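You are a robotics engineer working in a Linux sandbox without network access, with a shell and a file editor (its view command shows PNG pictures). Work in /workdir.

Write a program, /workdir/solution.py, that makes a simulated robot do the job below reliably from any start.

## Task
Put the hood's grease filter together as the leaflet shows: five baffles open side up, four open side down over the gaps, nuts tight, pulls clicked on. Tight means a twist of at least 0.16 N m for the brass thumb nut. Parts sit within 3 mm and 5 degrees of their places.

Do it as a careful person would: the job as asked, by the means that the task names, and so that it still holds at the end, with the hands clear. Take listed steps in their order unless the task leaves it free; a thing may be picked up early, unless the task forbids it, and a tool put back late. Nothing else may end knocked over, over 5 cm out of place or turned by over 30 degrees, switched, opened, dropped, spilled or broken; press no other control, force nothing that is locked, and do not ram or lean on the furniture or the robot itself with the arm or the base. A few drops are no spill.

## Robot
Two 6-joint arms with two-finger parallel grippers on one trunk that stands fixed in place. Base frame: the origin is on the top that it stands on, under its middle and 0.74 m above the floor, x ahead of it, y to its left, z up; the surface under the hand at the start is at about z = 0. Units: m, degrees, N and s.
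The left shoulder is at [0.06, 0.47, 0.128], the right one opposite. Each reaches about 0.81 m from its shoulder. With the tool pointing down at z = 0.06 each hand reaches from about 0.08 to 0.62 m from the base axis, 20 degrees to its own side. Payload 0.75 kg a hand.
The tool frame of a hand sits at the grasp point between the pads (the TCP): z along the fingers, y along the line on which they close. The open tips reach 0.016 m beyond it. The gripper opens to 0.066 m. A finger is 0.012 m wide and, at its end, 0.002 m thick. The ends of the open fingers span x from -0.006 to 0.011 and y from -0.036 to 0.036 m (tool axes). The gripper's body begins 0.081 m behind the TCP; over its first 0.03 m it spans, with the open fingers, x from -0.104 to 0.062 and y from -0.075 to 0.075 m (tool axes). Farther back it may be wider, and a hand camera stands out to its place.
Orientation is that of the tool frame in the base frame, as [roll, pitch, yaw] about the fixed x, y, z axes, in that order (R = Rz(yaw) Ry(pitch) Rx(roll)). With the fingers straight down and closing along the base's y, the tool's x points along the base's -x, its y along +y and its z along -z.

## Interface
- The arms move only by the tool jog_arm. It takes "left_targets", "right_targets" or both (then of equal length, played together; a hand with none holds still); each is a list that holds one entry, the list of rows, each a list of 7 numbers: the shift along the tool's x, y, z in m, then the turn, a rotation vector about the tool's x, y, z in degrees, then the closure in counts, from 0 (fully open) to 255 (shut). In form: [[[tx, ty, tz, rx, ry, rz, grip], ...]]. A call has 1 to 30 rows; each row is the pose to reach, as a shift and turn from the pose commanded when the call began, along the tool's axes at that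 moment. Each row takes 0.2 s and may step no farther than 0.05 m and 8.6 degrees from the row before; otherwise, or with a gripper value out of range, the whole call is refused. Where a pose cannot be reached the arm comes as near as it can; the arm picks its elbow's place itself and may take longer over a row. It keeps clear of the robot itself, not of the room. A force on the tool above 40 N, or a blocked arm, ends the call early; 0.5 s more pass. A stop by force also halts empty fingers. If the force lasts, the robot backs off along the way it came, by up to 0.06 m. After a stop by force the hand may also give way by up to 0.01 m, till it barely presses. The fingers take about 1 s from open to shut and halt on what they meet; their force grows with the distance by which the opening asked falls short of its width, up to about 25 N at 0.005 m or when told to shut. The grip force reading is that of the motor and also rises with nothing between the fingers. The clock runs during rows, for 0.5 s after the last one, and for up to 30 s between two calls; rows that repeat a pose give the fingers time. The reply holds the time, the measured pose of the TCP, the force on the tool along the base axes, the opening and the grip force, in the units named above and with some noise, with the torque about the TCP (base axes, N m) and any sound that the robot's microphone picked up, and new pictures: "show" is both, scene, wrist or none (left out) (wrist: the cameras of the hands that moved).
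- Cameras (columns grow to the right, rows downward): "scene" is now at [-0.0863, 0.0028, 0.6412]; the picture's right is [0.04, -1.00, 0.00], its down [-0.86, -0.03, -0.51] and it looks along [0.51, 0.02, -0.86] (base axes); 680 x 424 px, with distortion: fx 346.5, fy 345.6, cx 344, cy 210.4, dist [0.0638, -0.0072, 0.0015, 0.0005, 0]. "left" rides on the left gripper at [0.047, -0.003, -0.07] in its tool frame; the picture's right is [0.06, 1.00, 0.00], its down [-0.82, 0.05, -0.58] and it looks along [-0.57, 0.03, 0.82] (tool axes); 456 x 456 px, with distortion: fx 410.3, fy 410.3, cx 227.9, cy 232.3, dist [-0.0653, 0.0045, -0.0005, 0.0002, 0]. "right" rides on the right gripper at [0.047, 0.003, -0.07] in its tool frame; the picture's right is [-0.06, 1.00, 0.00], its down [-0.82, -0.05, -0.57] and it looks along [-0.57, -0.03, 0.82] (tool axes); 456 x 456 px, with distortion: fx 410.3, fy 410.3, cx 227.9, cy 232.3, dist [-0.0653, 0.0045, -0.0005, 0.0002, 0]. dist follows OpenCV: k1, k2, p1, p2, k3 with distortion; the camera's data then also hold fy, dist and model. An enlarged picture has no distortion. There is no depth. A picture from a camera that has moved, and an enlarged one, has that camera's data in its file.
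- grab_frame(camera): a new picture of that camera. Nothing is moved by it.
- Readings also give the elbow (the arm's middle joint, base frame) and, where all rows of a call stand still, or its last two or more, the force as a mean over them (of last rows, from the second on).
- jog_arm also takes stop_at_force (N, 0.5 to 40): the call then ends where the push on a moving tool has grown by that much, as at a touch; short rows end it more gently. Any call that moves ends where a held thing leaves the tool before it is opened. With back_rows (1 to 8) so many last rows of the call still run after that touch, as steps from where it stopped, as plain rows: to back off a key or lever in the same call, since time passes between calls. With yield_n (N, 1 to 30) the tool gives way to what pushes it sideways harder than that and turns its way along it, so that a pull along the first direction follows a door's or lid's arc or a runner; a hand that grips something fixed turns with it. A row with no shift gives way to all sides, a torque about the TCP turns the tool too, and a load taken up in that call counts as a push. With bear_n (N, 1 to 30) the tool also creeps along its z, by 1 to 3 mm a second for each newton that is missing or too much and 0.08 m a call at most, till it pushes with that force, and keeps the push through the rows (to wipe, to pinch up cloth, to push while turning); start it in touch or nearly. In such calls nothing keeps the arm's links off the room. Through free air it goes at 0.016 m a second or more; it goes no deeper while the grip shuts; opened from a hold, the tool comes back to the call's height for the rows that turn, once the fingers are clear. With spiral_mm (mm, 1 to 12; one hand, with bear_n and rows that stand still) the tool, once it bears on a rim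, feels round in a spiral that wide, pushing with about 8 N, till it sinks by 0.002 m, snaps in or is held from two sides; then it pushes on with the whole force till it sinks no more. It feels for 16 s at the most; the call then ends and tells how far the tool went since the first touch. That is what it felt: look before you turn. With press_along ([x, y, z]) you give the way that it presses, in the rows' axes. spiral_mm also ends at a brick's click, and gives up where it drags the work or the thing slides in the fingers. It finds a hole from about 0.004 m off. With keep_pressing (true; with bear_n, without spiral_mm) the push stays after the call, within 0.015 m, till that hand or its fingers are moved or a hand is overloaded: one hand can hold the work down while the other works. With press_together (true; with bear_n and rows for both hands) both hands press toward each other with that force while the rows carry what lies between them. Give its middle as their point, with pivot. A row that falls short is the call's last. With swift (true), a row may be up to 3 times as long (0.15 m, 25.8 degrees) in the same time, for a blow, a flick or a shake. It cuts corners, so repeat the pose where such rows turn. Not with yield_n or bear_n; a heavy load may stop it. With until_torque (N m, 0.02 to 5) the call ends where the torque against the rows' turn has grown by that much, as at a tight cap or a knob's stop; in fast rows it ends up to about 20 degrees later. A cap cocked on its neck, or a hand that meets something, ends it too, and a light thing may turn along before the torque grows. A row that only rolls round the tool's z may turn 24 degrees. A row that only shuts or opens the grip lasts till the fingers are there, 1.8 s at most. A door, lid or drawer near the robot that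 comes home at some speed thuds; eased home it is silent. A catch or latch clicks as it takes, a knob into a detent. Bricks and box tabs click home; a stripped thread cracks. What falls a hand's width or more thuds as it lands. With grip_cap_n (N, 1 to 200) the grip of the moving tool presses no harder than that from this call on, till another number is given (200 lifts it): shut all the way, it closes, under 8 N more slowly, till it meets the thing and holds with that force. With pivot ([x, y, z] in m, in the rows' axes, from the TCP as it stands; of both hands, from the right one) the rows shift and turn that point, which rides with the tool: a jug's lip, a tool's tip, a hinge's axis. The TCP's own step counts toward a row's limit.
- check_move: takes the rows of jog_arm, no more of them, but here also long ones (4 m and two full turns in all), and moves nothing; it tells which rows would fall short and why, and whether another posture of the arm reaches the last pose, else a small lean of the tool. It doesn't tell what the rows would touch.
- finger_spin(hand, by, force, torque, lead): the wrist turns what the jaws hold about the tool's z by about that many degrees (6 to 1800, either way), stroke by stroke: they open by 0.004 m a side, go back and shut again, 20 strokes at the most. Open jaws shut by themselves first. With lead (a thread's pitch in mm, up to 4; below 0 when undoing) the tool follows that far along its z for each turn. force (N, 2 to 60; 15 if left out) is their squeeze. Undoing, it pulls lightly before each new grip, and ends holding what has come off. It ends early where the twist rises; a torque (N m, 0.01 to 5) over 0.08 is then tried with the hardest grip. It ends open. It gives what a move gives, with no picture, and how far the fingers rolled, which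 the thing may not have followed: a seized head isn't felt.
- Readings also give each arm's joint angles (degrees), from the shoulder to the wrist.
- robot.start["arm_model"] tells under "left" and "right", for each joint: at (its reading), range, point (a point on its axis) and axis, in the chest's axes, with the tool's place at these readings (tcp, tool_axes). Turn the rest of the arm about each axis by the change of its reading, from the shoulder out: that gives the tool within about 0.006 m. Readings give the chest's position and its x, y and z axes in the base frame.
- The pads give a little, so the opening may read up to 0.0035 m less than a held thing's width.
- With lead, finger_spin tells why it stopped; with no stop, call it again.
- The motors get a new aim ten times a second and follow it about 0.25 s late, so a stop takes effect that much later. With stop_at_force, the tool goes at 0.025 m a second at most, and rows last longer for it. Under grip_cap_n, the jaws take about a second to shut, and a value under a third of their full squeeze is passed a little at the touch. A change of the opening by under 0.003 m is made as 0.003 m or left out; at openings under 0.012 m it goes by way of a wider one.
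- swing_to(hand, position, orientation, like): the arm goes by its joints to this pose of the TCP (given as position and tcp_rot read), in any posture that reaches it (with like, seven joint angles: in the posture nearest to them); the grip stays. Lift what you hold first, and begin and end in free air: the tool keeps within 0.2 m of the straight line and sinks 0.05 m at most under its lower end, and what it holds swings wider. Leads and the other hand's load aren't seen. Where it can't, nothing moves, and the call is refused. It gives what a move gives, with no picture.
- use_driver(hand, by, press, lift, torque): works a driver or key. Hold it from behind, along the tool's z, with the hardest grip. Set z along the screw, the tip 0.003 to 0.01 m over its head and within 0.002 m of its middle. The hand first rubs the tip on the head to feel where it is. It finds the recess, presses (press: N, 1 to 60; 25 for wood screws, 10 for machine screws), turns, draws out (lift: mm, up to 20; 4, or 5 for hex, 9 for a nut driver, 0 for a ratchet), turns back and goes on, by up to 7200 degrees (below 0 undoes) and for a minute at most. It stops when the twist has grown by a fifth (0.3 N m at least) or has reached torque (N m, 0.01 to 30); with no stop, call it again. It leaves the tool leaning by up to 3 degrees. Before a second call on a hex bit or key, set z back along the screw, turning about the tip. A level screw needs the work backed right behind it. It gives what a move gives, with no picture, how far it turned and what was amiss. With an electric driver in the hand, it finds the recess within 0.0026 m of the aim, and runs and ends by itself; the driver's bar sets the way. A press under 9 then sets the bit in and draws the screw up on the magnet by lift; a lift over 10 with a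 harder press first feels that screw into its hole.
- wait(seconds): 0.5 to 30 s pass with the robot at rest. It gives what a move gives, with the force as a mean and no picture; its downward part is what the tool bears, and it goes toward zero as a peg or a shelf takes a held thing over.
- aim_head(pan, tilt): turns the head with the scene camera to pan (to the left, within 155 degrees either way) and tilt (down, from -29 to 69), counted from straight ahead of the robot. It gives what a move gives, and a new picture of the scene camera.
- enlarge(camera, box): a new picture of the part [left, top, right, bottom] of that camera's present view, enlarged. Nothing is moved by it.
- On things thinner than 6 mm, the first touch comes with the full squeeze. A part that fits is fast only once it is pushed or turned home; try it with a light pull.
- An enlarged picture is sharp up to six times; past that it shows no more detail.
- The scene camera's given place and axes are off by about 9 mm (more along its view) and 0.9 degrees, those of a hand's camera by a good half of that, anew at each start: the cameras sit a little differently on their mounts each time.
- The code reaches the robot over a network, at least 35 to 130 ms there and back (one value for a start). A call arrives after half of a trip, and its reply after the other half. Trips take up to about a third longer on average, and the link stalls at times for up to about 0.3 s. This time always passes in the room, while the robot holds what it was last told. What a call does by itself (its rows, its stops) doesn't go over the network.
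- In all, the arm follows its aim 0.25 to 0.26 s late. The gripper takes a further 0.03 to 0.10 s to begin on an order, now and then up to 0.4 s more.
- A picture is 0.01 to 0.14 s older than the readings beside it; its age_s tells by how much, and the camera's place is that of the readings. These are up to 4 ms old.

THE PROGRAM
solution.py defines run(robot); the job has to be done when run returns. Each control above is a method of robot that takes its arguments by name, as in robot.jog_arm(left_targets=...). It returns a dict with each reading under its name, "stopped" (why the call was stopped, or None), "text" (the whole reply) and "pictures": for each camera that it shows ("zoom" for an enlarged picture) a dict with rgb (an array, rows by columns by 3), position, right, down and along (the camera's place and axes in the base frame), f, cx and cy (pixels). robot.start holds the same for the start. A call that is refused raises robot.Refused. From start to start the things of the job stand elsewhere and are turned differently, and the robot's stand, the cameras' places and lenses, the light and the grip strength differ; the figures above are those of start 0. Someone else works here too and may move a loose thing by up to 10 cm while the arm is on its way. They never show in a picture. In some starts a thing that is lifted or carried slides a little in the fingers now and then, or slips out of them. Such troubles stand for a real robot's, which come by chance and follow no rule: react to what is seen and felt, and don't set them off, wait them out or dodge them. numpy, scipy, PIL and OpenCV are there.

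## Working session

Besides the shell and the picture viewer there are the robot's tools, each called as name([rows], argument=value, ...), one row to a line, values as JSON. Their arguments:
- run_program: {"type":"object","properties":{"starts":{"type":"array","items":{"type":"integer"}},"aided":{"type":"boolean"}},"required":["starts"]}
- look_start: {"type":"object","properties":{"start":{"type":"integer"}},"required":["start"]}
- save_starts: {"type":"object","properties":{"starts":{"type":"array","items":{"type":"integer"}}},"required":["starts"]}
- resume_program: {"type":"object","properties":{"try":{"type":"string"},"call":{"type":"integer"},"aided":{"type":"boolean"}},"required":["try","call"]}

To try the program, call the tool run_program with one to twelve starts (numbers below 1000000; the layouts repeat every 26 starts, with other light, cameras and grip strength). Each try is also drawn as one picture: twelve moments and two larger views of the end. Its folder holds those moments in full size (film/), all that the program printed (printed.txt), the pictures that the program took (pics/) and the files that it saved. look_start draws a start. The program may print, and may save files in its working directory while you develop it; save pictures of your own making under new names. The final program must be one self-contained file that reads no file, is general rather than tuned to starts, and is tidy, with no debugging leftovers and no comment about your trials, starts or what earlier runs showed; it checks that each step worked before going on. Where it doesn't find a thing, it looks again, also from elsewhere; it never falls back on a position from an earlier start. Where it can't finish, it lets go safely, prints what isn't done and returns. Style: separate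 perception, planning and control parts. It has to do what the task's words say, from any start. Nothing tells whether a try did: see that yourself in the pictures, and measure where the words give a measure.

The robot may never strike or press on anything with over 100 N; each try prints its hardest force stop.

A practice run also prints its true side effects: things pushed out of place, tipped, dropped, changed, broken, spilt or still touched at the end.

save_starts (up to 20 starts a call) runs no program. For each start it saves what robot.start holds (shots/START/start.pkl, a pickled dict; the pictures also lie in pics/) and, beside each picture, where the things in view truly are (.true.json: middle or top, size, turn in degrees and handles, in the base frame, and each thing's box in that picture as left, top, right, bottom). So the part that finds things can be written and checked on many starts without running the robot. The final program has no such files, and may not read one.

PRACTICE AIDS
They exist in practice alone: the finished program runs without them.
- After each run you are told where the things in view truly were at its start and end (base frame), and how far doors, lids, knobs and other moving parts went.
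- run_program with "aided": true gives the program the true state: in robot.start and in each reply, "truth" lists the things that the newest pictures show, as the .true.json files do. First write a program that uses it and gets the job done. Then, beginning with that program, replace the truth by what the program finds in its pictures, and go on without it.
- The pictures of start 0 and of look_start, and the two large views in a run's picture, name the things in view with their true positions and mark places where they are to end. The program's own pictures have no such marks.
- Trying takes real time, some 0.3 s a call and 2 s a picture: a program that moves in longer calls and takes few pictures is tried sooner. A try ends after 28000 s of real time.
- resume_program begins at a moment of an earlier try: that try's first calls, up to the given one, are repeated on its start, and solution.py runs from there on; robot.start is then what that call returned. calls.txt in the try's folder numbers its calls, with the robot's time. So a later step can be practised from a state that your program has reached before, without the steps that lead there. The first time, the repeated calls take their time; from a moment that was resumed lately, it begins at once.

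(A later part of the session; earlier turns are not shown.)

```bash
cd /workdir; cat src/f_finder.py src/h_arm.py
```

```text
# ======================================================================================
# Perception: searching for things
# ======================================================================================

class Overhead:
    """A picture redrawn as a map of a level plane, with x along its columns and y along its rows."""

    CELL = 1.5 * MM
    XS, YS = np.arange(-0.08, 0.76, CELL), np.arange(-0.78, 0.78, CELL)

    def __init__(self, view, height):
        camera = view.camera.pose()
        self.view, self.eye = view, camera[:3, 3]
        points = np.dstack([*np.meshgrid(self.XS, self.YS), np.full((len(self.YS), len(self.XS)), height)])
        local = carry(inv(camera), points.reshape(-1, 3))
        pixels = view.project(local)
        seen = (view.contains(pixels) & (local[:, 2] > 0.05)).reshape(points.shape[:2])
        x, y, columns, rows = cv2.boundingRect(seen.astype(np.uint8))
        window = np.s_[y:y + max(rows, 1), x:x + max(columns, 1)]
        self.points, self.seen = points[window], seen[window].astype(np.uint8)
        self.grid = pixels.reshape(*seen.shape, 2)[window].astype(np.float32)
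        blur = max(0.3, 0.4 * self.CELL * view.focal[0] / (self.eye[2] - height))
        self.log = cv2.remap(cv2.GaussianBlur(view.log, (0, 0), blur), self.grid, None, cv2.INTER_LINEAR,
                             borderMode=cv2.BORDER_REPLICATE)

    def _inner(self, cells):
        square = np.ones((2 * cells + 1,) * 2, np.uint8)
        return cv2.erode(self.seen, square, borderType=cv2.BORDER_CONSTANT, borderValue=0)

    @staticmethod
    def _peaks(score, least):
        return zip(*np.nonzero((score > least) & (score == cv2.dilate(score, np.ones((13, 13))))))

    def spots(self, colour, least):
        """(score, point, yaw) of the nut-sized spots in which a mix of the colours stands out from all around."""
        value = self.log @ np.float32(colour)
        around = cv2.GaussianBlur(value, (0, 0), 1.5)
        ring = np.sort([np.roll(around, (round(15 * math.cos(a)), round(15 * math.sin(a))), (0, 1))
                        for a in np.arange(8) * math.pi / 4], axis=0)
        score = (cv2.GaussianBlur(value, (0, 0), 3.5) - ring[-2]) * self._inner(15)
        return [(score[cell], self.points[cell], 0.0) for cell in self._peaks(score, least)]

    def rectangles(self, outlines, least, free):
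        """(score, point, yaw) of the places where edges form rectangles of these sizes about one middle.

        Edges count less where the picture's mask isn't `free`.
        """
        weights = np.maximum(cv2.remap(free, self.grid, None, cv2.INTER_NEAREST), np.float32(0.55)) * self._inner(3)
        field = cv2.GaussianBlur(edge_field(self.log) * weights[..., None], (0, 0), 0.8)
        half, run, sides = math.ceil(norm(outlines[0]) / 2 / self.CELL), np.linspace(-0.5, 0.5, 400), []
        for length, width in outlines:
            end_share = max(0.3, width / (length + width))
            sides += [(np.c_[run * length, np.full(400, s * width / 2)], end_share - 1) for s in (1, -1)]
            sides += [(np.c_[np.full(400, s * length / 2), run * width], end_share) for s in (1, -1)]
        best, yaws = np.zeros((2, *self.seen.shape), np.float32)
        for yaw in np.arange(-90, 90, 2) * DEG:
            kernel = np.zeros((2 * half + 1,) * 2, np.float32)
            for points, weight in sides:
                columns, rows = (points @ rot(Z * yaw)[:2, :2].T / self.CELL + half).round().astype(int).T
                np.add.at(kernel, (rows, columns), weight / 800 / len(outlines))
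            along = field @ np.float32([math.cos(2 * yaw), math.sin(2 * yaw)])
            score = cv2.filter2D(along, -1, kernel, borderType=cv2.BORDER_CONSTANT)
            yaws[score > best] = yaw
            best = np.maximum(best, score)
        return [(best[cell], self.points[cell], float(yaws[cell])) for cell in self._peaks(best, least)]

    def candidates(self, kind, free):
        if kind is NUTS:
            return self.spots((0, 1, -1), 0.18)
        if kind is PULLS:
            return self.spots((0, -2, 1), 0.35)
        period = math.pi / 2 if kind is FRAMES else math.pi
        return [(score, point, wrap(yaw, period)) for score, point, yaw in self.rectangles(kind.outlines, 0.35, free)]


class Finder:
    """Finds missing things: it lists likely places in pictures and tries each way of lying on a closer one."""

    TILES = [box((x - 0.2, x + 0.2), (y - 0.28, y + 0.28), (0,)) for y in (0.5, 0.17, -0.17, -0.5) for x in (0.2, 0.5)]
    CLEAR = 0.78

    def __init__(self, eyes):
        self.eyes, self.bench = eyes, eyes.bench
        self.refuted, self.lost = [], []

    def search(self, kinds, areas, least):
        """Searches these areas of the table with the head's camera."""
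        if any(map(self.bench.missing, kinds)):
            maps = [Overhead(self.eyes.from_head(area, 0.0), 20 * MM) for area in areas]
            for kind in kinds:
                self._verify(kind, maps, least)

    def search_view(self, kinds, view, least):
        """Searches a picture of a hand's camera."""
        for kind in kinds:
            self._verify(kind, [Overhead(view, 20 * MM)], least, view)

    def find_leaflet(self):
        """The leaflet stands behind the frame. If it doesn't show, that place is kept clear of all the same."""
        leaflet, (x, y, _) = self.bench.leaflet, self.bench.frame.pose()[:3, 3]
        leaflet.put(None, shift(x + 0.16, y), spread((12, 15, 0.5), (0.05, 1.5, 2)))
        self.eyes.see(self.eyes.from_head(carry(leaflet.pose(), LEAFLET.corners), 0.03), leaflet, 0.5)
        leaflet.found = True

    def lose(self, thing):
        """Notes that a thing has to be found anew."""
        self.lost.append(thing)
        thing.found, thing.pinned, thing.sureness = False, False, 0.0
        thing.set_loose(thing.pose(), spread(0, 0))

    def refute(self, thing):
        """Notes that a thing isn't where it was believed to lie, which makes that place a less likely one."""
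        self.refuted.append((thing.kind, thing.pose()[:3, 3]))
        self.lose(thing)

    def around(self, thing, reach):
        """The loose parts that come within reach of a thing's middle."""
        return [other for other in self.bench.found() if other.kind.mass and not other.parent
                and other.shape.distance(carry(inv(other.pose()), [thing.pose()[:3, 3]]))[0] < reach]

    def still_there(self, view, thing):
        """False, with the thing noted as lost, if it should show clearly in a picture and doesn't."""
        view = self.eyes.bare(view, thing)
        if self.eyes.see(view, thing, 0.44, spread((2, 2, 1), (1, 1, 1.5))):
            return True
        if self.eyes.fit(view, thing).extent < 25 or self._hidden(view.camera.pose()[:3, 3], thing.pose()[:3, 3]):
            return True
        self.refute(thing)
        return False

    def in_seat(self, thing, seat):
        """Whether a part that has left the fingers near a seat lies in it after all."""
        before, place = thing.pose(), self.bench.frame.pose() @ seat.above(0)
        if norm((before - place)[:2, 3]) > 0.1:
            return False
        thing.set_loose(place, spread(0, 0))
        seen = self.confirm(self.eyes.from_head(carry(place, thing.shape.corners), 0.03), thing, 0.64)
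        if seen and seat.admits(*thing.misfit(place)) and thing.pose()[2, 2] * place[2, 2] > 0.98:
            thing.put(self.bench.frame, seat.above(0), spread(0.5, 0.3))
            thing.found = True
            return True
        thing.set_loose(before, spread(2, 2))
        return False

    def confirm(self, view, thing, least):
        """Whether a closer picture shows a loose part as believed, and not the other way up."""
        place, relief = thing.pose(), self.bench.relief([thing])
        places = [place] + [place @ INVERTED] * (len(thing.kind.rests) > 1)
        fit, _ = self._best(self.eyes.bare(view, thing), thing, places, relief, 4)
        if fit.support >= least:
            self.eyes.learn(thing, fit)
        return fit.support >= least

    def _verify(self, kind, maps, least, close_view=None):
        """Tries the likeliest places of these maps, and lists them anew as long as that finds things."""
        tried, known, scales = [], None, [0.25 if kind.is_long else 1, 1, 1, 0.1, 0.1, 0.1]
        while self.bench.missing(kind) and known != self.bench.found():
            known, relief, missing = self.bench.found(), self.bench.relief(), self.bench.missing(kind)
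            candidates = [(*candidate, overhead.eye) for overhead in maps
                          for candidate in overhead.candidates(kind, self.eyes.bare(overhead.view, missing[0]).free)]
            candidates.sort(key=lambda candidate: self._doubt(kind, candidate[1]) - candidate[0])
            budget = len(tried) + (12 if kind is BAFFLES else 6) + 2 * len(missing)
            for _, point, yaw, eye in candidates:
                if len(tried) == budget or not self.bench.missing(kind):
                    break
                place = self._lying(kind, UPRIGHT, yaw, eye, point, relief)
                others = [other for other in self.bench.found() if not (kind.is_long and other in known)]
                if (any(norm(offset(inv(other) @ place) * scales) < 10 * MM for other in tried)
                        or self._hidden(eye, point) or self._among(others, kind, place, eye, point)):
                    continue
                tried.append(place)
                view = close_view or self.eyes.from_head(carry(place, kind.shape.corners), 0.025)
                if self._discover(view, kind, (yaw, eye, point), relief, least):
                    relief = self.bench.relief()

    def _discover(self, view, kind, sighting, relief, least):
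        """Takes a missing thing as found if a picture shows it clearly, lying in some way where it was sighted.

        A long part that nearly fits is tried again where that fit has put it, since it may rest otherwise there.
        """
        thing = self.bench.missing(kind)[0]
        thing.kind, results = kind, []
        view = self.eyes.bare(view, thing)
        for scatter_mm in (8, 5, 3) if kind.is_long else (5,) if kind.is_round else (8,):
            places = [self._lying(kind, rest, *sighting, relief) for rest in kind.rests]
            results.append(self._best(view, thing, places, relief, scatter_mm))
            fit, place = results[-1][0], view.camera.pose() @ results[-1][0].fitted
            if fit.support < 0.55 or self._clarity(kind, fit) > self.CLEAR:
                break
            top = carry(place, kind.shape.corners)[:, 2].max()
            sighting = heading(place), sighting[1], np.r_[place[:2, 3], top]
        fit, lead = max(results, key=lambda result: result[0].merit)
        others = [other for other in self.bench.found() if not kind.is_long or (other.kind.mass and not other.parent)]
        overlap = self._overlap(others, kind, view.camera.pose() @ fit.fitted)
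        if self._clarity(kind, fit) - min(0.25, 2 * overlap) < least:
            return False
        self.eyes.learn(thing, fit)
        thing.found, thing.sureness = True, lead * (kind is BAFFLES)
        return True

    @staticmethod
    def _clarity(kind, fit):
        """How clearly a fit shows a thing. Any straight edge passes for a long part's side, so its ends count more."""
        if kind.is_long:
            return (fit.support + fit.pinned) / 2 - 0.08 * (kind is EDGEWISE)
        return fit.support + 0.2 * (kind is MATS)

    def _doubt(self, kind, point):
        return 0.15 * sum(other is kind and norm((point - place)[:2]) < 25 * MM for other, place in self.refuted)

    def _hidden(self, eye, point):
        solids = self.bench.fixtures[1:] + [(LEAFLET, self.bench.leaflet.pose())] * self.bench.leaflet.found
        solids += [solid for hand in self.bench.hands.values() for solid in hand.solids(hand.joints)]
        outside = [(shape, inv(place)) for shape, place in solids if shape.distance(carry(inv(place), [eye]))[0] > 0.01]
        return any(shape.hides(carry(back, [eye])[0], carry(back, [point]))[0] for shape, back in outside)

    def _among(self, others, kind, place, eye, point):
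        """Whether a candidate is one of these things."""
        if kind.is_round:
            ray = unit(point - eye)
            return any(norm(np.cross(other.pose()[:3, 3] - eye, ray)) < 13 * MM
                       for other in others if other.kind.is_round)
        return self._overlap(others, kind, place, 20 * MM) > (0.2 if kind.is_long else 0.4)

    @staticmethod
    def _overlap(others, kind, place, reach=0.0):
        """The largest share of a thing at this pose that lies within another, or at most `reach` above it."""
        points, shares = carry(place, kind.shape.skin(8 * MM) * [0.97, 0.9, 0.7]), [0.0]
        for other in others:
            local = carry(inv(other.pose()), points)
            if other.kind is FRAMES:
                shares.append((FRAME.distance(local) < reach / 4).mean())
            elif other.kind is not MATS or kind is MATS:
                low, high = other.shape.corners.min(axis=0), other.shape.corners.max(axis=0)
                shares.append(((local > low - reach * Z) & (local < high + reach * Z)).all(axis=1).mean())
        return max(shares)

    @staticmethod
    def _ground(kind, place, relief):
        """The height and the slope at which a thing at this pose would balance, and whether other things bear it."""
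        if not kind.mass:
            return 0.0, 0.0, False
        along = np.linspace(-1, 1, 40) * (5 * MM if kind.is_round else kind.ends[1, 0])
        heights = relief.under(place[:3, 3] + np.outer(along, rot(Z * heading(place))[:, 0]))
        halves = heights.reshape(2, -1).max(axis=1)
        uneven = bool(np.ptp(halves) > 2 * MM or halves.min() > 12 * MM)
        if kind.is_round:
            return float(halves.min()), 0.0, uneven
        slopes = (heights[20:] - heights[:20, None]) / (along[20:] - along[:20, None])
        levels = heights[:20, None] - slopes * along[:20, None]
        return float(levels.max()), float(slopes.flat[levels.argmax()]), uneven

    def _lying(self, kind, rest, yaw, eye, point, relief):
        """The pose of a thing whose top shows on the ray to a point and that lies in this way on what is under it."""
        corners = carry(rest, kind.shape.corners)[:, 2]
        showing = 9 * MM if kind.is_round else 28 * MM if kind is FRAMES else np.ptp(corners)
        for level in np.arange(45, -1, -1) * MM:
            x, y, _ = eye + (point - eye) * (eye[2] - level - showing) / (eye[2] - point[2])
            ground, slope, _ = self._ground(kind, flat(x, y, 0, yaw), relief)
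            if level <= max(ground + 0.5 * MM, 15 * MM * (kind is BARS)):
                break
        pitch = -math.atan(slope) if level <= ground + MM else 0.0
        return flat(x, y, level - corners.min(), yaw) @ turn(Y, pitch) @ rest

    def _suppose(self, thing, place, relief, scatter_mm):
        """Sets a thing at a pose, with as much doubt about its height and tilt as what it lies on leaves."""
        kind = thing.kind
        level, _, uneven = self._ground(kind, place, relief)
        tilted = abs(place[2, 2]) < math.cos(8 * DEG)
        if kind.is_round:
            height, turns = (3, (10, 10, 18)) if tilted else (3, (7, 7, 0.1)) if uneven else (0.5, (1, 1, 0.1))
        elif tilted or kind is EDGEWISE:
            height, turns = 6, (7, 3.5, 2)
        elif uneven or (kind.mass and abs(carry(place, kind.shape.corners)[:, 2].min() - level) > 1.5 * MM):
            height, turns = 4, (3, 2.5, 2)
        else:
            height, turns = 0.4 if kind.mass else 0.05, (0.05, 0.05, 2)
        lengthwise = scatter_mm * (1.8 if kind.is_long else 1)
        thing.set_loose(place, spread((lengthwise, scatter_mm, 5 if kind is BARS else height), turns))

    def _best(self, view, thing, places, relief, scatter_mm):
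        """Sets a thing at the best of some poses, of which the first is the likeliest; gives the fit and its lead."""
        fits, thing.pinned = [], False
        for place in places:
            self._suppose(thing, place, relief, scatter_mm)
            fits.append(self.eyes.pin(view, thing, self.eyes.fit(view, thing)))
            clearest = max(self._clarity(thing.kind, fit) for fit in fits)
            if len(fits) == 2 and thing.kind.is_long and clearest > self.CLEAR:
                break
        head_start = np.clip(0.6 * thing.sureness, 1.8, 12)
        merits = np.array([fit.merit - head_start * min(k, 3) for k, fit in enumerate(fits)])
        best = int(merits.argmax())
        self._suppose(thing, places[best], relief, scatter_mm)
        return fits[best], merits[best] - np.delete(merits, best).max(initial=0)
# ======================================================================================
# Control: one arm
# ======================================================================================

class Link:
    """Passes calls to the robot and their readings to the hands, and counts the snaps that are heard."""

    def __init__(self, robot, hands):
        self.robot, self.hands, self.reply = robot, hands, robot.start
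        self.snaps = 0

    def call(self, name, **arguments):
        try:
            reply = getattr(self.robot, name)(**arguments)
        except self.robot.Refused as refusal:
            raise Setback(f"{name} was refused: {refusal}") from refusal
        self.snaps += any(line.startswith("heard") and ("snap" in line or "click" in line)
                          for line in reply["text"].splitlines())
        if "left_position" in reply:
            self.reply = reply
            for hand in self.hands.values():
                hand.read(reply)
        return reply


class Arm:
    """Moves one arm. Its joints are soft and rub, so each command allows for the sag and friction expected.

    `goal` holds the joint angles at which it is meant to be, and `aim` the pose last commanded for them.
    """

    ROW_SHIFT, ROW_TURN, ROW_ROLL = 0.042, 7.4 * DEG, 23 * DEG
    OUT_OF_REACH = "out of reach"

    def __init__(self, link, hand):
        self.link, self.hand, self.side = link, hand, hand.side
        self.closure, self.load = 0, 0.0
        self.bias = np.zeros(6)
        self.lose_track()

    def softness(self, joints):
        """How far each joint rests beyond its command, and by how much friction can hold it to either side."""
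        torques = self.hand.linkage.weight_torques(joints, self.load)
        sag = np.radians([0, 0.133, 0.16, 0.6, 0.6, 0] * torques) + self.bias
        return sag, np.radians([0.13, 0.15 + 0.07 * abs(torques[1]), 0.4, 0.17, 0.25, 0.15])

    def lose_track(self):
        """Guesses the commanded pose from the readings, after a call that went its own way."""
        self.goal = self.hand.joints
        self.aim = self.hand.linkage.tool(self.goal - self.softness(self.goal)[0])
        self.tracked = False

    def regain_track(self):
        """Sets the commanded pose outright. The tool has to be in free air."""
        angles = Rotation.from_matrix(self.aim[:3, :3]).as_euler("xyz", degrees=True)
        reply = self.link.call("swing_to", hand=self.side, position=self.aim[:3, 3].tolist(),
                               orientation=angles.tolist(), like=self.link.reply[self.side + "_joint angles"])
        if reply["stopped"]:
            self.lose_track()
            raise Setback(f"the {self.side} arm stopped: {reply['stopped']}")
        self.tracked = True

    def _jog(self, steps, **options):
        rows = [[*map(float, step[:3]), *(float(angle) / DEG for angle in step[3:]), self.closure] for step in steps]
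        reply = self.link.call("jog_arm", **{self.side + "_targets": [rows]}, **options)
        return reply["stopped"] or (self.OUT_OF_REACH if self.OUT_OF_REACH in reply["text"] else None)

    def _play(self, commands):
        """Sends joint commands as rows."""
        rows = waypoints([self.aim, *map(self.hand.linkage.tool, commands)], 48 * MM, 8.3 * DEG)
        for first in range(0, len(rows), 21):
            poses = rows[first:first + 21]
            stopped = self._jog([offset(inv(self.aim) @ p) for p in poses])
            if stopped:
                self.lose_track()
                trouble = Shortfall if stopped == self.OUT_OF_REACH else Setback
                raise trouble(f"the {self.side} arm stopped: {stopped}")
            self.aim = poses[-1]

    def follow(self, path, pace=1.0):
        """Runs along a list of joint angles, with a gentle start and stop."""
        path = np.vstack([self.goal, *path])
        steps = [gap(a, b) for a, b in itertools.pairwise(map(self.hand.linkage.tool, path))]
        rows = np.cumsum([0] + [1e-6 + max(norm(s[:3]) / self.ROW_SHIFT, norm(s[3:]) / self.ROW_TURN) for s in steps])
        count = math.ceil(rows[-1] / pace) + 2
        speeds = np.minimum(np.minimum(np.arange(count) + 1, count - np.arange(count)), 3)
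        marks = np.cumsum(np.r_[0, speeds]) / speeds.sum() * rows[-1]
        points = np.column_stack([np.interp(marks, rows, angles) for angles in path.T])
        commands = []
        for before, joints in itertools.pairwise(points):
            sag, friction = self.softness(joints)
            commands.append(joints - sag + friction * np.tanh((joints - before) / (0.03 * DEG)))
        self.goal = path[-1]
        self._play(commands)

    def intended(self):
        """The true pose at which the tool is meant to be."""
        return self.hand.links(self.goal)[2]

    def slide(self, *targets, pace=0.5):
        """Moves the tool along straight lines through true poses."""
        poses = waypoints([self.intended(), *targets], 10 * MM, 3 * DEG)
        self.follow([self.hand.joints_for(self.hand.leaned(tool)) for tool in poses], pace)

    def learn_sag(self):
        """Takes in by how much the joints missed their goal. The tool has to be in free air."""
        self.bias += 0.6 * np.clip(self.hand.joints - self.goal, -0.8 * DEG, 0.8 * DEG)
        self.goal = self.hand.joints

    def settle(self, target):
        """Slides to a pose in free air, and corrects until the readings agree with it."""
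        for _ in range(4):
            self.slide(target, pace=0.25)
            miss = gap(target, self.hand.pose())
            self.learn_sag()
            if abs(miss[2]) < 2 * MM and norm(miss[:2]) < 2.5 * MM:
                break

    def roll(self, angle, pace=1.0, **options):
        """Rolls the tool about its own axis. Returns whether it was stopped on the way."""
        count, before = min(math.ceil(abs(angle) / self.ROW_ROLL / pace), 30), self.hand.joints
        stopped = self._jog([np.r_[0, 0, 0, 0, 0, share] for share in np.linspace(0, angle, count + 1)[1:]], **options)
        if stopped:
            self.aim, self.tracked = self.hand.linkage.tool(np.r_[before[:5], self.hand.joints[5]]), False
            self.goal = np.r_[self.goal[:5], self.hand.joints[5]]
        else:
            self.aim = self.aim @ turn(Z, angle)
            self.goal = self.goal + [0, 0, 0, 0, 0, angle]
        return bool(stopped)

    def twist(self):
        """The torque that resists a forward roll, in N m, with the wrist's own friction."""
        return -float(self.hand.reading[:3, 2] @ self.link.reply[self.side + "_ft_torque"])

    def push(self):
        """The force with which the tool bears down, in N, with the joints' friction."""
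        return self.link.reply[self.side + "_force"][2]

    def ask_opening(self, width):
        """Sets the opening that the next rows ask for."""
        self.closure = int(np.clip(round(255 * (1 - width / FULL_OPENING)), 0, 255))

    def open_to(self, width):
        self.ask_opening(width)
        if self._jog([np.zeros(6)]):
            self.lose_track()
```

```bash
cd /workdir; cat src/b_models.py; ls runs | tail -30; cat /tmp/bars.py
```

```text
# ======================================================================================
# Models of the parts and of the robot
# ======================================================================================

def frame_solids():
    """The frame, with its origin on the table under its middle and x along the baffles."""
    for s in (1, -1):
        yield box((s * 106.7, s * 136), (-144, 144), (0, 28))
        yield box((-106.7, 106.7), (s * 126.2, s * 144), (0, 28))
        yield box((s * 89, s * 106.7), (-126.2, 126.2), (0, 4))
        yield lathe([(3, 28), (3, 38)], 0, s * 135, 16)
        for y in (-100, 100):
            yield lathe([(3, 28), (3, 49)], s * 121, y, 16)
        for k in range(-4, 5):
            y, foot = 24 * k, 21.7 if k % 2 else 4
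            yield np.vstack([box((s * 99, s * 106.7), (y - 2.75, y + 2.75), (foot, 25)),
                             box((s * 100.5, s * 106.7), (y - 1.2, y + 1.2), (28.1,))])
            if k % 2:
                yield box((s * 91, s * 106.7), (y - 5.8, y + 5.8), (4, foot))


def baffle_solids():
    """A baffle with its open side up: two walls and a web with a notch in each end."""
    yield box((-97.3, 97.3), (-3.3, 3.3), (-7, -6))
    for s in (1, -1):
        yield box((-105, 105), (s * 15, s * 16), (-7, 7))
        yield box((-105, 105), (s * 3.3, s * 15), (-7, -6))


FRAME = Shape(frame_solids())
BAFFLE = Shape(baffle_solids())
BAFFLE_ON_SIDE = Shape(carry(turn(X, math.pi / 2), solid) for solid in baffle_solids())
BAR = Shape([box((-144, 144), (-18, 18), (-3, 3))],
            holes=[(x, 0, 3 * face, 3.35, face) for x in (-100, 100) for face in (1, -1)])
NUT = Shape([lathe([(12.7, -3.2), (12.7, 5.5), (11.75, 6.5)]), lathe([(8, -6.5), (8, -3.2)])],
            holes=[(0, 0, 6.5, 3.2, 1), (0, 0, -6.5, 3.2, -1)])
PULL = Shape([lathe([(12.3, 1), (12.3, 9.5), (10, 12.3), (7, 13.6), (3, 14)]), lathe([(5.7, -3), (5.7, 1)]),
              lathe([(7.8, -14), (7.8, -8), (5.7, -3)])])
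LEAFLET = Shape([[(x, y, z) for y in (-210, 210) for x, z in ((0, 0), (102, 279), (104, 0))]], step=6)
BACKDROP = Shape([[(x, y, z) for y in (-222, 222) for x, z in ((-10, 0), (95, 290), (170, 290), (170, 0))],
                  box((165, 400), (-900, 900), (0, 900))], step=300)
MAT = Shape([box((-152, 152), (-149, 149), (0, 8.7)), box((-146.5, 146.5), (-143.5, 143.5), (0, 9))], step=4)
BAR_RESTS = Shape([box((x - 7, x + 7), (-23, 23), (-12, -3)) for x in (-60, 60)], step=50)

HOUSING, CAMERA_MOUNT = box((-32, 32), (-75, 75), (-115, -81)), box((32, 62), (-15, 15), (-110, -58))
GRIPPER = Shape([HOUSING, CAMERA_MOUNT, box((-104, -32), (-25, 25), (-111, -81)),
                 box((-126, -32), (-25, 25), (-150, -111)), box((-35, 35), (-35, 35), (-235, -115))], step=12)
LINK = Shape([box((-32, 32), (-28, 28), (0, 300))], step=30)
ARM_BASE = Shape([np.vstack([box((-103, 103), (-43, 43), (0, 12)), box((-43, 43), (-103, 103), (0, 12))]),
                  lathe([(70, 0), (70, 170)], sides=12), box((-205, 0), (-70, 70), (0, 70))], step=100)
HEAD_POLE = Shape([lathe([(55, 0), (55, 700)], sides=12)], step=300)
FINGER_TIP = 18 * MM
FINGER_MIDDLE = 4 * MM
PINCH = np.array([FINGER_MIDDLE, 0, FINGER_TIP - 6 * MM])
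FULL_OPENING = 66 * MM


@functools.cache
def fingers(opening_mm):
    sections = ((18, (-1.3, 9.2), (0, 1.5)), (-50, (-25.5, 25), (6.8, 25)), (-81, (-25.5, 28), (10, 34)))
    return Shape([[(x, s * (opening_mm / 2 + y), z) for z, xs, ys in sections for x in xs for y in ys]
                  for s in (1, -1)], step=8)


@functools.cache
def finger_faces(opening_mm):
    """The outlines of the fingers' inner faces, which the hand's own camera sees."""
    corners = ((-1.3, -0.1, 16), (9.2, -0.1, 16), (20.3, 7, -50), (-25.5, 6.7, -50))
    return Shape([[(x, s * (opening_mm / 2 + y), z) for x, y, z in corners] for s in (1, -1)])


@functools.cache
def hand_probes(opening_mm):
    """Points all over the fingers and the gripper; those near the fingertips lie closer together."""
    fine = fingers(opening_mm).skin(4 * MM)
    return np.vstack([fine[fine[:, 2] > -28 * MM], fingers(opening_mm).skin(20 * MM), GRIPPER.skin(25 * MM)])


HAND_CORNERS = np.vstack([HOUSING * MM, CAMERA_MOUNT * MM, fingers(40).corners])


class Kind:
    """A sort of thing: its shape, the turns that leave it unchanged, how it can lie, and how it can be held.

    The first two `rests` are the likely ones; it is put down in one of the `lays`.
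    A grip is the tool's pose in the part's axes; the fingers close along the part's y, over `width`.
    `ends` are the points by which a misfit is measured, and `outlines` the rectangles that it shows from above.
    """

    def __init__(self, name, count, shape, symmetries, rests, ends, outlines=(), width=0.0, mass=0.0, grips=(),
                 lays=(np.eye(4),)):
        self.name, self.count, self.shape, self.width, self.mass = name, count, shape, width * MM, mass
        self.symmetries, self.rests, self.grips, self.lays = np.array(symmetries), rests, np.array(grips), lays
        self.ends, self.outlines = np.array(ends) * MM, np.array(outlines) * MM
        self.is_round, self.is_long = not outlines, bool(outlines and mass)

    def resting(self, rest, x, y, level, yaw=0.0):
        """The pose in which it lies in this way on a level surface."""
        return flat(x, y, level - carry(rest, self.shape.corners)[:, 2].min(), yaw) @ rest


def grip_at(x, z, depth, approach_deg):
    """The grip whose fingertips reach `depth` beyond a point of the part (mm), coming from that far off its z."""
    return (shift(x * MM, 0, z * MM) @ turn(Y, math.pi + approach_deg * DEG)
            @ shift(-FINGER_MIDDLE, 0, depth * MM - FINGER_TIP))


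def both_ends(x):
    return [(-x, 0, 0), (x, 0, 0)]


UPRIGHT, INVERTED = np.eye(4), turn(X, math.pi)
SPINS = [turn(Z, k * 15 * DEG) for k in range(24)]
HALF_TURNS = SPINS[::12]
LEANS, ALL_ROUND = range(-30, 31, 10), np.arange(-180, 180, 7.5)

FRAMES = Kind("frame", 1, FRAME, [UPRIGHT], [UPRIGHT], both_ends(121), [(272, 288), (213.4, 252.4)], width=36.5,
              grips=[flat(-117.7 * MM, y * MM, 0, yaw * DEG) @ grip_at(0, 23, 6, lean)
                     for y in (-48, 0, 48) for yaw in (90, -90) for lean in LEANS])
MATS = Kind("mat", 2, MAT, HALF_TURNS, [UPRIGHT], both_ends(150), [(304, 298)])
LEAFLETS = Kind("leaflet", 1, LEAFLET, [UPRIGHT], [UPRIGHT], both_ends(50), [(104, 420)])
ROLLS = [turn(X, angle * DEG) for angle in (0, 180, 28, -28, 152, -152)]
BAFFLES = Kind("baffle", 9, BAFFLE, HALF_TURNS, ROLLS, both_ends(105), [(210, 32)], width=32, mass=0.05, lays=ROLLS[:2],
               grips=[grip_at(x, 0, 5, side + lean) for side in (0, 180) for x in range(-75, 76, 15) for lean in LEANS])
# A baffle that has fallen on its side is taken across its height and put down leaning, so that it settles on its web.
EDGEWISE = Kind("baffle", 0, BAFFLE_ON_SIDE, [UPRIGHT, turn(Y, math.pi)], ROLLS, both_ends(105), [(210, 14)], width=14,
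                mass=0.05, lays=[spin @ turn(X, -30 * DEG) for spin in HALF_TURNS],
                grips=[s @ grip_at(x, 16, 11, lean) for s in HALF_TURNS for x in range(-45, 46, 15) for lean in LEANS])
BARS = Kind("clamp bar", 2, BAR, HALF_TURNS + [s @ INVERTED for s in HALF_TURNS], [UPRIGHT], both_ends(100),
            [(288, 36)], width=36, mass=0.15,
            grips=[grip_at(x, 0, 4.5, lean) for x in (-36, -12, 12, 36) for lean in LEANS])
NUTS = Kind("thumb nut", 4, NUT, SPINS, [UPRIGHT, INVERTED] + [s @ turn(Y, 55 * DEG) for s in SPINS[::3]],
            [(0, 0, -6.5)], width=25, mass=0.03, grips=[grip_at(0, 0.5, 5, approach) for approach in ALL_ROUND])
PULLS = Kind("pull", 2, PULL, SPINS, [UPRIGHT, INVERTED] + [s @ turn(Y, 90 * DEG) for s in SPINS[::3]],
             [(0, 0, -14)], width=24, mass=0.01, grips=[grip_at(0, 5, 7, approach) for approach in ALL_ROUND])
KINDS = (FRAMES, LEAFLETS, BARS, MATS, BAFFLES, NUTS, PULLS)


class Seat:
    """A part's place in the frame.

    Merely laid on, the part rests `proud` above it. From `entry` above that, it may meet the frame on its way down.
    If it stays more than `caught` too high, it has come to rest on something else.
    """

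    def __init__(self, name, kind, place_mm, rotation, entry_mm, caught_mm, proud_mm=0.0):
        self.name, self.kind = name, kind
        self.entry, self.caught, self.proud = entry_mm * MM, caught_mm * MM, proud_mm * MM
        self.place = pose(np.array(place_mm) * MM, rotation)
        self.thing, self.done, self.turns = None, False, 0.0

    def above(self, height):
        """The part's pose in the frame's axes, this far above where it rests when laid on."""
        return shift(z=self.proud + height) @ self.place

    def admits(self, aside, above):
        """Whether a part that is this far off lies in the seat."""
        return aside < max(self.caught, 4 * MM) and above < self.caught

    def take(self, thing):
        """Notes that a part lies in the seat. That is all, unless it has to be fastened."""
        self.thing, self.done = thing, not self.proud


def leaflet_steps():
    """The seats of each step of the leaflet, in its order."""
    return [[Seat("lower baffle", BAFFLES, (0, y, 11), UPRIGHT, 24, 9) for y in range(-96, 97, 48)],
            [Seat("upper baffle", BAFFLES, (0, y, 17), INVERTED, 19, 3.5) for y in range(-72, 73, 48)],
            [Seat("clamp bar", BARS, (x, 0, 31), turn(Z, 90 * DEG), 21, 4.5) for x in (-121, 121)],
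            [Seat("thumb nut", NUTS, (x, y, 40.5), UPRIGHT, 8.5, 4, 6.5) for x in (-121, 121) for y in (-100, 100)],
            [Seat("pull", PULLS, (0, y, 42), UPRIGHT, 9, 4, 1) for y in (-135, 135)]]


class Linkage:
    """An arm's geometry. Its joints are waist, shoulder, elbow, forearm roll, wrist pitch and wrist roll."""

    UPPER_ARM, FOREARM, HAND = 0.3059, 0.3, 0.2
    WAIST_INWARD, WAIST_OUTWARD = 75.5 * DEG, 63.5 * DEG
    STRAIGHTEST, WELL_BENT = 16 * DEG, 34 * DEG

    def __init__(self, shoulder):
        self.shoulder = np.asarray(shoulder, float)
        self.outward = math.copysign(1, shoulder[1])
        waist = sorted([self.outward * self.WAIST_OUTWARD, -self.outward * self.WAIST_INWARD])
        self.lowest = np.r_[waist[0], -88 * DEG, self.STRAIGHTEST, np.radians([-170, 14, -172])]
        self.highest = np.r_[waist[1], np.radians([78, 162, 170, 122, 172])]

    def links(self, joints):
        """Poses of the upper arm at the shoulder, the forearm at the elbow, and the tool."""
        waist, shoulder, elbow, twist, pitch, roll = joints
        upper = rot(Z * waist) @ rot(Y * shoulder)
        fore = upper @ rot(Y * elbow)
        hand = fore @ rot(Z * twist) @ rot(Y * pitch) @ rot(Z * roll)
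        middle = self.shoulder + self.UPPER_ARM * upper[:, 2]
        return (pose(self.shoulder, upper), pose(middle, fore),
                pose(middle + self.FOREARM * fore[:, 2] + self.HAND * hand[:, 2], hand))

    def tool(self, joints):
        return self.links(joints)[2]

    def solve(self, tool):
        """Joint angles, elbow up, for a tool pose or a stack of them; the elbow is straight if it is too far."""
        x, y, z = np.moveaxis(tool[..., :3, 3] - self.HAND * tool[..., :3, 2] - self.shoulder, -1, 0)
        a, b = self.UPPER_ARM, self.FOREARM
        waist = np.arctan2(y, x)
        elbow = np.arccos(np.clip((x * x + y * y + z * z - a * a - b * b) / (2 * a * b), -1, 1))
        shoulder = np.arctan2(np.hypot(x, y), z) - np.arctan2(b * np.sin(elbow), a + b * np.cos(elbow))
        outward = np.stack([np.cos(waist), np.sin(waist), 0 * waist], axis=-1)
        c, s = np.cos(shoulder + elbow)[..., None], np.sin(shoulder + elbow)[..., None]
        m = np.stack([c * outward - s * Z, np.cross(Z, outward), s * outward + c * Z], axis=-2) @ tool[..., :3, :3]
        return np.stack([waist, shoulder, elbow, np.arctan2(m[..., 1, 2], m[..., 0, 2]),
                         np.arccos(np.clip(m[..., 2, 2], -1, 1)), np.arctan2(m[..., 2, 1], -m[..., 2, 0])], axis=-1)

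    def leeway(self, joints):
        """How far each joint is from the nearer end of its range."""
        return np.minimum(joints - self.lowest, self.highest - joints)

    def weight_torques(self, joints, load):
        """What the arm's own weight and a load at the fingers (kg) ask of each joint, in N m."""
        upper, fore, tool = self.links(joints)
        elbow, tip = fore[:3, 3], tool[:3, 3]
        wrist = tip - self.HAND * tool[:3, 2]
        masses = [(0.8, (self.shoulder + elbow) / 2), (0.9, (elbow + wrist) / 2), (0.9, (wrist + tip) / 2), (load, tip)]
        pitch_axis = fore[:3, :3] @ rot(Z * joints[3]) @ Y
        axes = [(self.shoulder, upper[:3, 1], 0), (elbow, upper[:3, 1], 1),
                (wrist, fore[:3, 2], 2), (wrist, pitch_axis, 2)]
        torques = [sum(9.81 * mass * np.cross(Z, centre - point) @ axis for mass, centre in masses[first:])
                   for point, axis, first in axes]
        return np.r_[0.0, torques, 0.0]
035_start110
035_start112
035_start113
035_start114
035_start116
035_start119
035_start120
035_start121
035_start122
035_start126
035_start127
035_start129
036_start131
036_start134
036_start137
036_start139
036_start141
036_start142
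036_start143
036_start151
036_start153
036_start155
037_start131
037_start134
037_start137
037_start139
037_start141
037_start142
037_start151
037_start155
exec(open('/workdir/dev/bench.py').read().split("if __name__")[0])
import collections
S=collections.defaultdict(list)
for d in sorted(sum([glob.glob('/workdir/runs/%s*'%a) for a in sys.argv[1:]],[])):
    run=d.split('/')[-1]; L=loglines(run); name=None
    for i,(c,l) in enumerate(L):
        if l.startswith('PICK'): name=' '.join(l.split(' play')[0].split()[1:]); seat=nums(l)[1:3]
        if l.startswith('MOVE seat'):
            j=next((j for j in range(i+1,len(L)) if L[j][1].startswith(('CK','END'))),len(L)-1)
            tries=sum(1 for k in range(i,j) if L[k][1].startswith('ok H frame'))-1; sb=[x for _,x in L[i:j] if x.startswith('SETBACK')]
            if sb and 'held thing' in sb[0]: continue
            S[name+(' far' if seat[0]>0 else ' near' if seat[0]<0 else '')].append(('%d'%max(tries,0)+'!'*len(sb))+('' if tries<2 and not sb else '(%s:%d)'%(run[:3]+run[9:],c)))
for k,v in S.items(): print(k,len(v),collections.Counter(x.split('(')[0] for x in v).most_common(),[x for x in v if '!' in x or x[0] in '3456789'])
```

```bash
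cd /workdir; python3 /tmp/bars.py 035 036 037 2>&1 | cut -c1-700; grep -n "MOVE seat\|PICK clamp\|SETBACK" runs/037_start137/log.txt | tail -30 | cut -c1-220
```

```text
lower baffle 106 [('1', 78), ('2', 10), ('0', 10), ('3', 5), ('4', 2), ('3!', 1)] ['3(035114:98)', '3(035114:154)', '3(035114:294)', '4(035119:119)', '3!(035122:179)', '3(035122:347)', '3(037131:135)', '4(037139:190)']
upper baffle 65 [('1', 53), ('2', 6), ('3', 2), ('5', 1), ('0', 1), ('6!', 1), ('8!', 1)] ['3(035116:506)', '3(035119:328)', '5(035121:315)', '6!(037141:499)', '8!(037141:558)']
clamp bar far 17 [('1', 10), ('3', 2), ('2', 2), ('4!', 2), ('0', 1)] ['3(035110:365)', '3(035113:367)', '4!(037137:549)', '4!(037137:634)']
clamp bar near 14 [('1', 14)] []
thumb nut near 28 [('1', 27), ('3', 1)] ['3(035119:594)']
thumb nut far 28 [('1', 28)] []
pull 26 [('1', 21), ('2', 4), ('3!', 1)] ['3!(035129:765)']
835:[440 666s] SETBACK the left hand missed the baffle
853:[455 694s] SETBACK the left hand missed the baffle
881:[474 724s] MOVE seat left (354 30 17.0 yaw 179.9 tilt 179.9) held [-76.6  -0.2 -12.6  -0.1 170.3   0.1] 0.5s
937:[499 757s] MOVE seat right (354 -66 17.0 yaw 179.9 tilt 179.9) held [  -2.6    0.2  -12.1   -0.1 -179.6   -0. ] 0.5s
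980:[514 771s] PICK clamp bar play 14 [-121.    0.] right (494 -309 18.5 yaw 89.2 tilt 0.7) grip [-8.  -0.  13.5  0.  -0.  -0. ] 0.3s
995:[523 783s] MOVE seat right (234 6 31.2 yaw 89.9 tilt 0.1) held [-7.   0.1 11.9  0.3  0.2 -0. ] 0.2s
1038:[538 798s] PICK clamp bar play 14 [121.   0.] left (496 344 18.9 yaw -89.8 tilt 0.5) grip [-12.9  -0.   14.1  -0.  -20.   -0. ] 0.3s
1051:[549 818s] MOVE seat left (476 5 30.8 yaw -90.4 tilt 0.1) held [-12.8  -0.2  13.   -0.1 -20.2  -0.1] 0.2s
1158:[591 862s] SETBACK the clamp bar doesn't go into its seat
1180:[607 889s] MOVE seat right (476 5 30.8 yaw 89.8 tilt 0.1) held [-34.8   0.1  13.    0.1 -10.3  -0. ] 0.2s
1229:[634 926s] MOVE seat left (476 5 30.8 yaw -90.1 tilt 0.1) held [-13.2  -0.1  14.6   0.  -20.1   0.1] 0.2s
1348:[681 978s] SETBACK the clamp bar doesn't go into its seat
1351:[682 979s] SETBACK there is no place to set the clamp bar down
1373:[698 1006s] MOVE seat right (476 5 30.8 yaw 89.7 tilt 0.1) held [-34.9   0.2  13.9   0.1 -10.7   0. ] 0.2s
1427:[722 1039s] MOVE seat right (234 -94 47.2 yaw 59.7 tilt 0.1) held [ 1.4  0.2 12.3  0.3 -0.3  0.1] 0.6s
1429:[724 1044s] SETBACK the right arm stopped: the held thing left the tool (forced)
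1452:[739 1064s] MOVE seat right (234 -94 47.2 yaw 59.8 tilt 0.1) held [ 3.1  0.3 13.9 -0.  -0.1  0. ] 0.7s
1454:[741 1068s] SETBACK the right arm stopped: the held thing left the tool (forced)
1477:[758 1090s] MOVE seat right (234 -94 47.2 yaw 59.8 tilt 0.1) held [ 2.   0.2 12.6  0.1  0.5  0. ] 0.7s
1479:[760 1095s] SETBACK the right arm stopped: the held thing left the tool (forced)
1500:[775 1116s] MOVE seat right (234 -94 47.2 yaw 59.8 tilt 0.1) held [ 3.3  0.2 13.6  0.  -0.2  0. ] 0.7s
1627:[856 1253s] MOVE seat right (476 -94 46.7 yaw 44.8 tilt 0.1) held [ 3.6  0.3 13.7  0.  -0.4 -0.1] 0.7s
1820:[987 1443s] SETBACK the right arm stopped: the held thing left the tool (forced)
1839:[1004 1466s] SETBACK the right arm stopped: the held thing left the tool (forced)
1862:[1021 1490s] MOVE seat right (236 106 47.2 yaw -58.8 tilt 0.1) held [ 6.3  0.4 12.4  0.  15.3  0. ] 0.7s
2032:[1128 1675s] MOVE seat left (477 111 46.7 yaw -43.8 tilt 0.1) held [ 4.3 -0.1 14.4 -0.3 -0.1  0. ] 0.7s
2215:[1253 1862s] MOVE seat right (361 -125 42.9 yaw 46.5 tilt 0.1) held [ 3.1  0.3 13.8 -0.  -0.6  0. ] 0.7s
2284:[1289 1915s] SETBACK the right arm stopped: the held thing left the tool (forced)
2329:[1323 1969s] SETBACK the left arm stopped: the held thing left the tool (forced)
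2369:[1354 2026s] MOVE seat left (353 144 42.9 yaw -43.5 tilt 0.1) held [ 4.2  0.1 14.  -0.4 -0.8 -0. ] 0.7s
```

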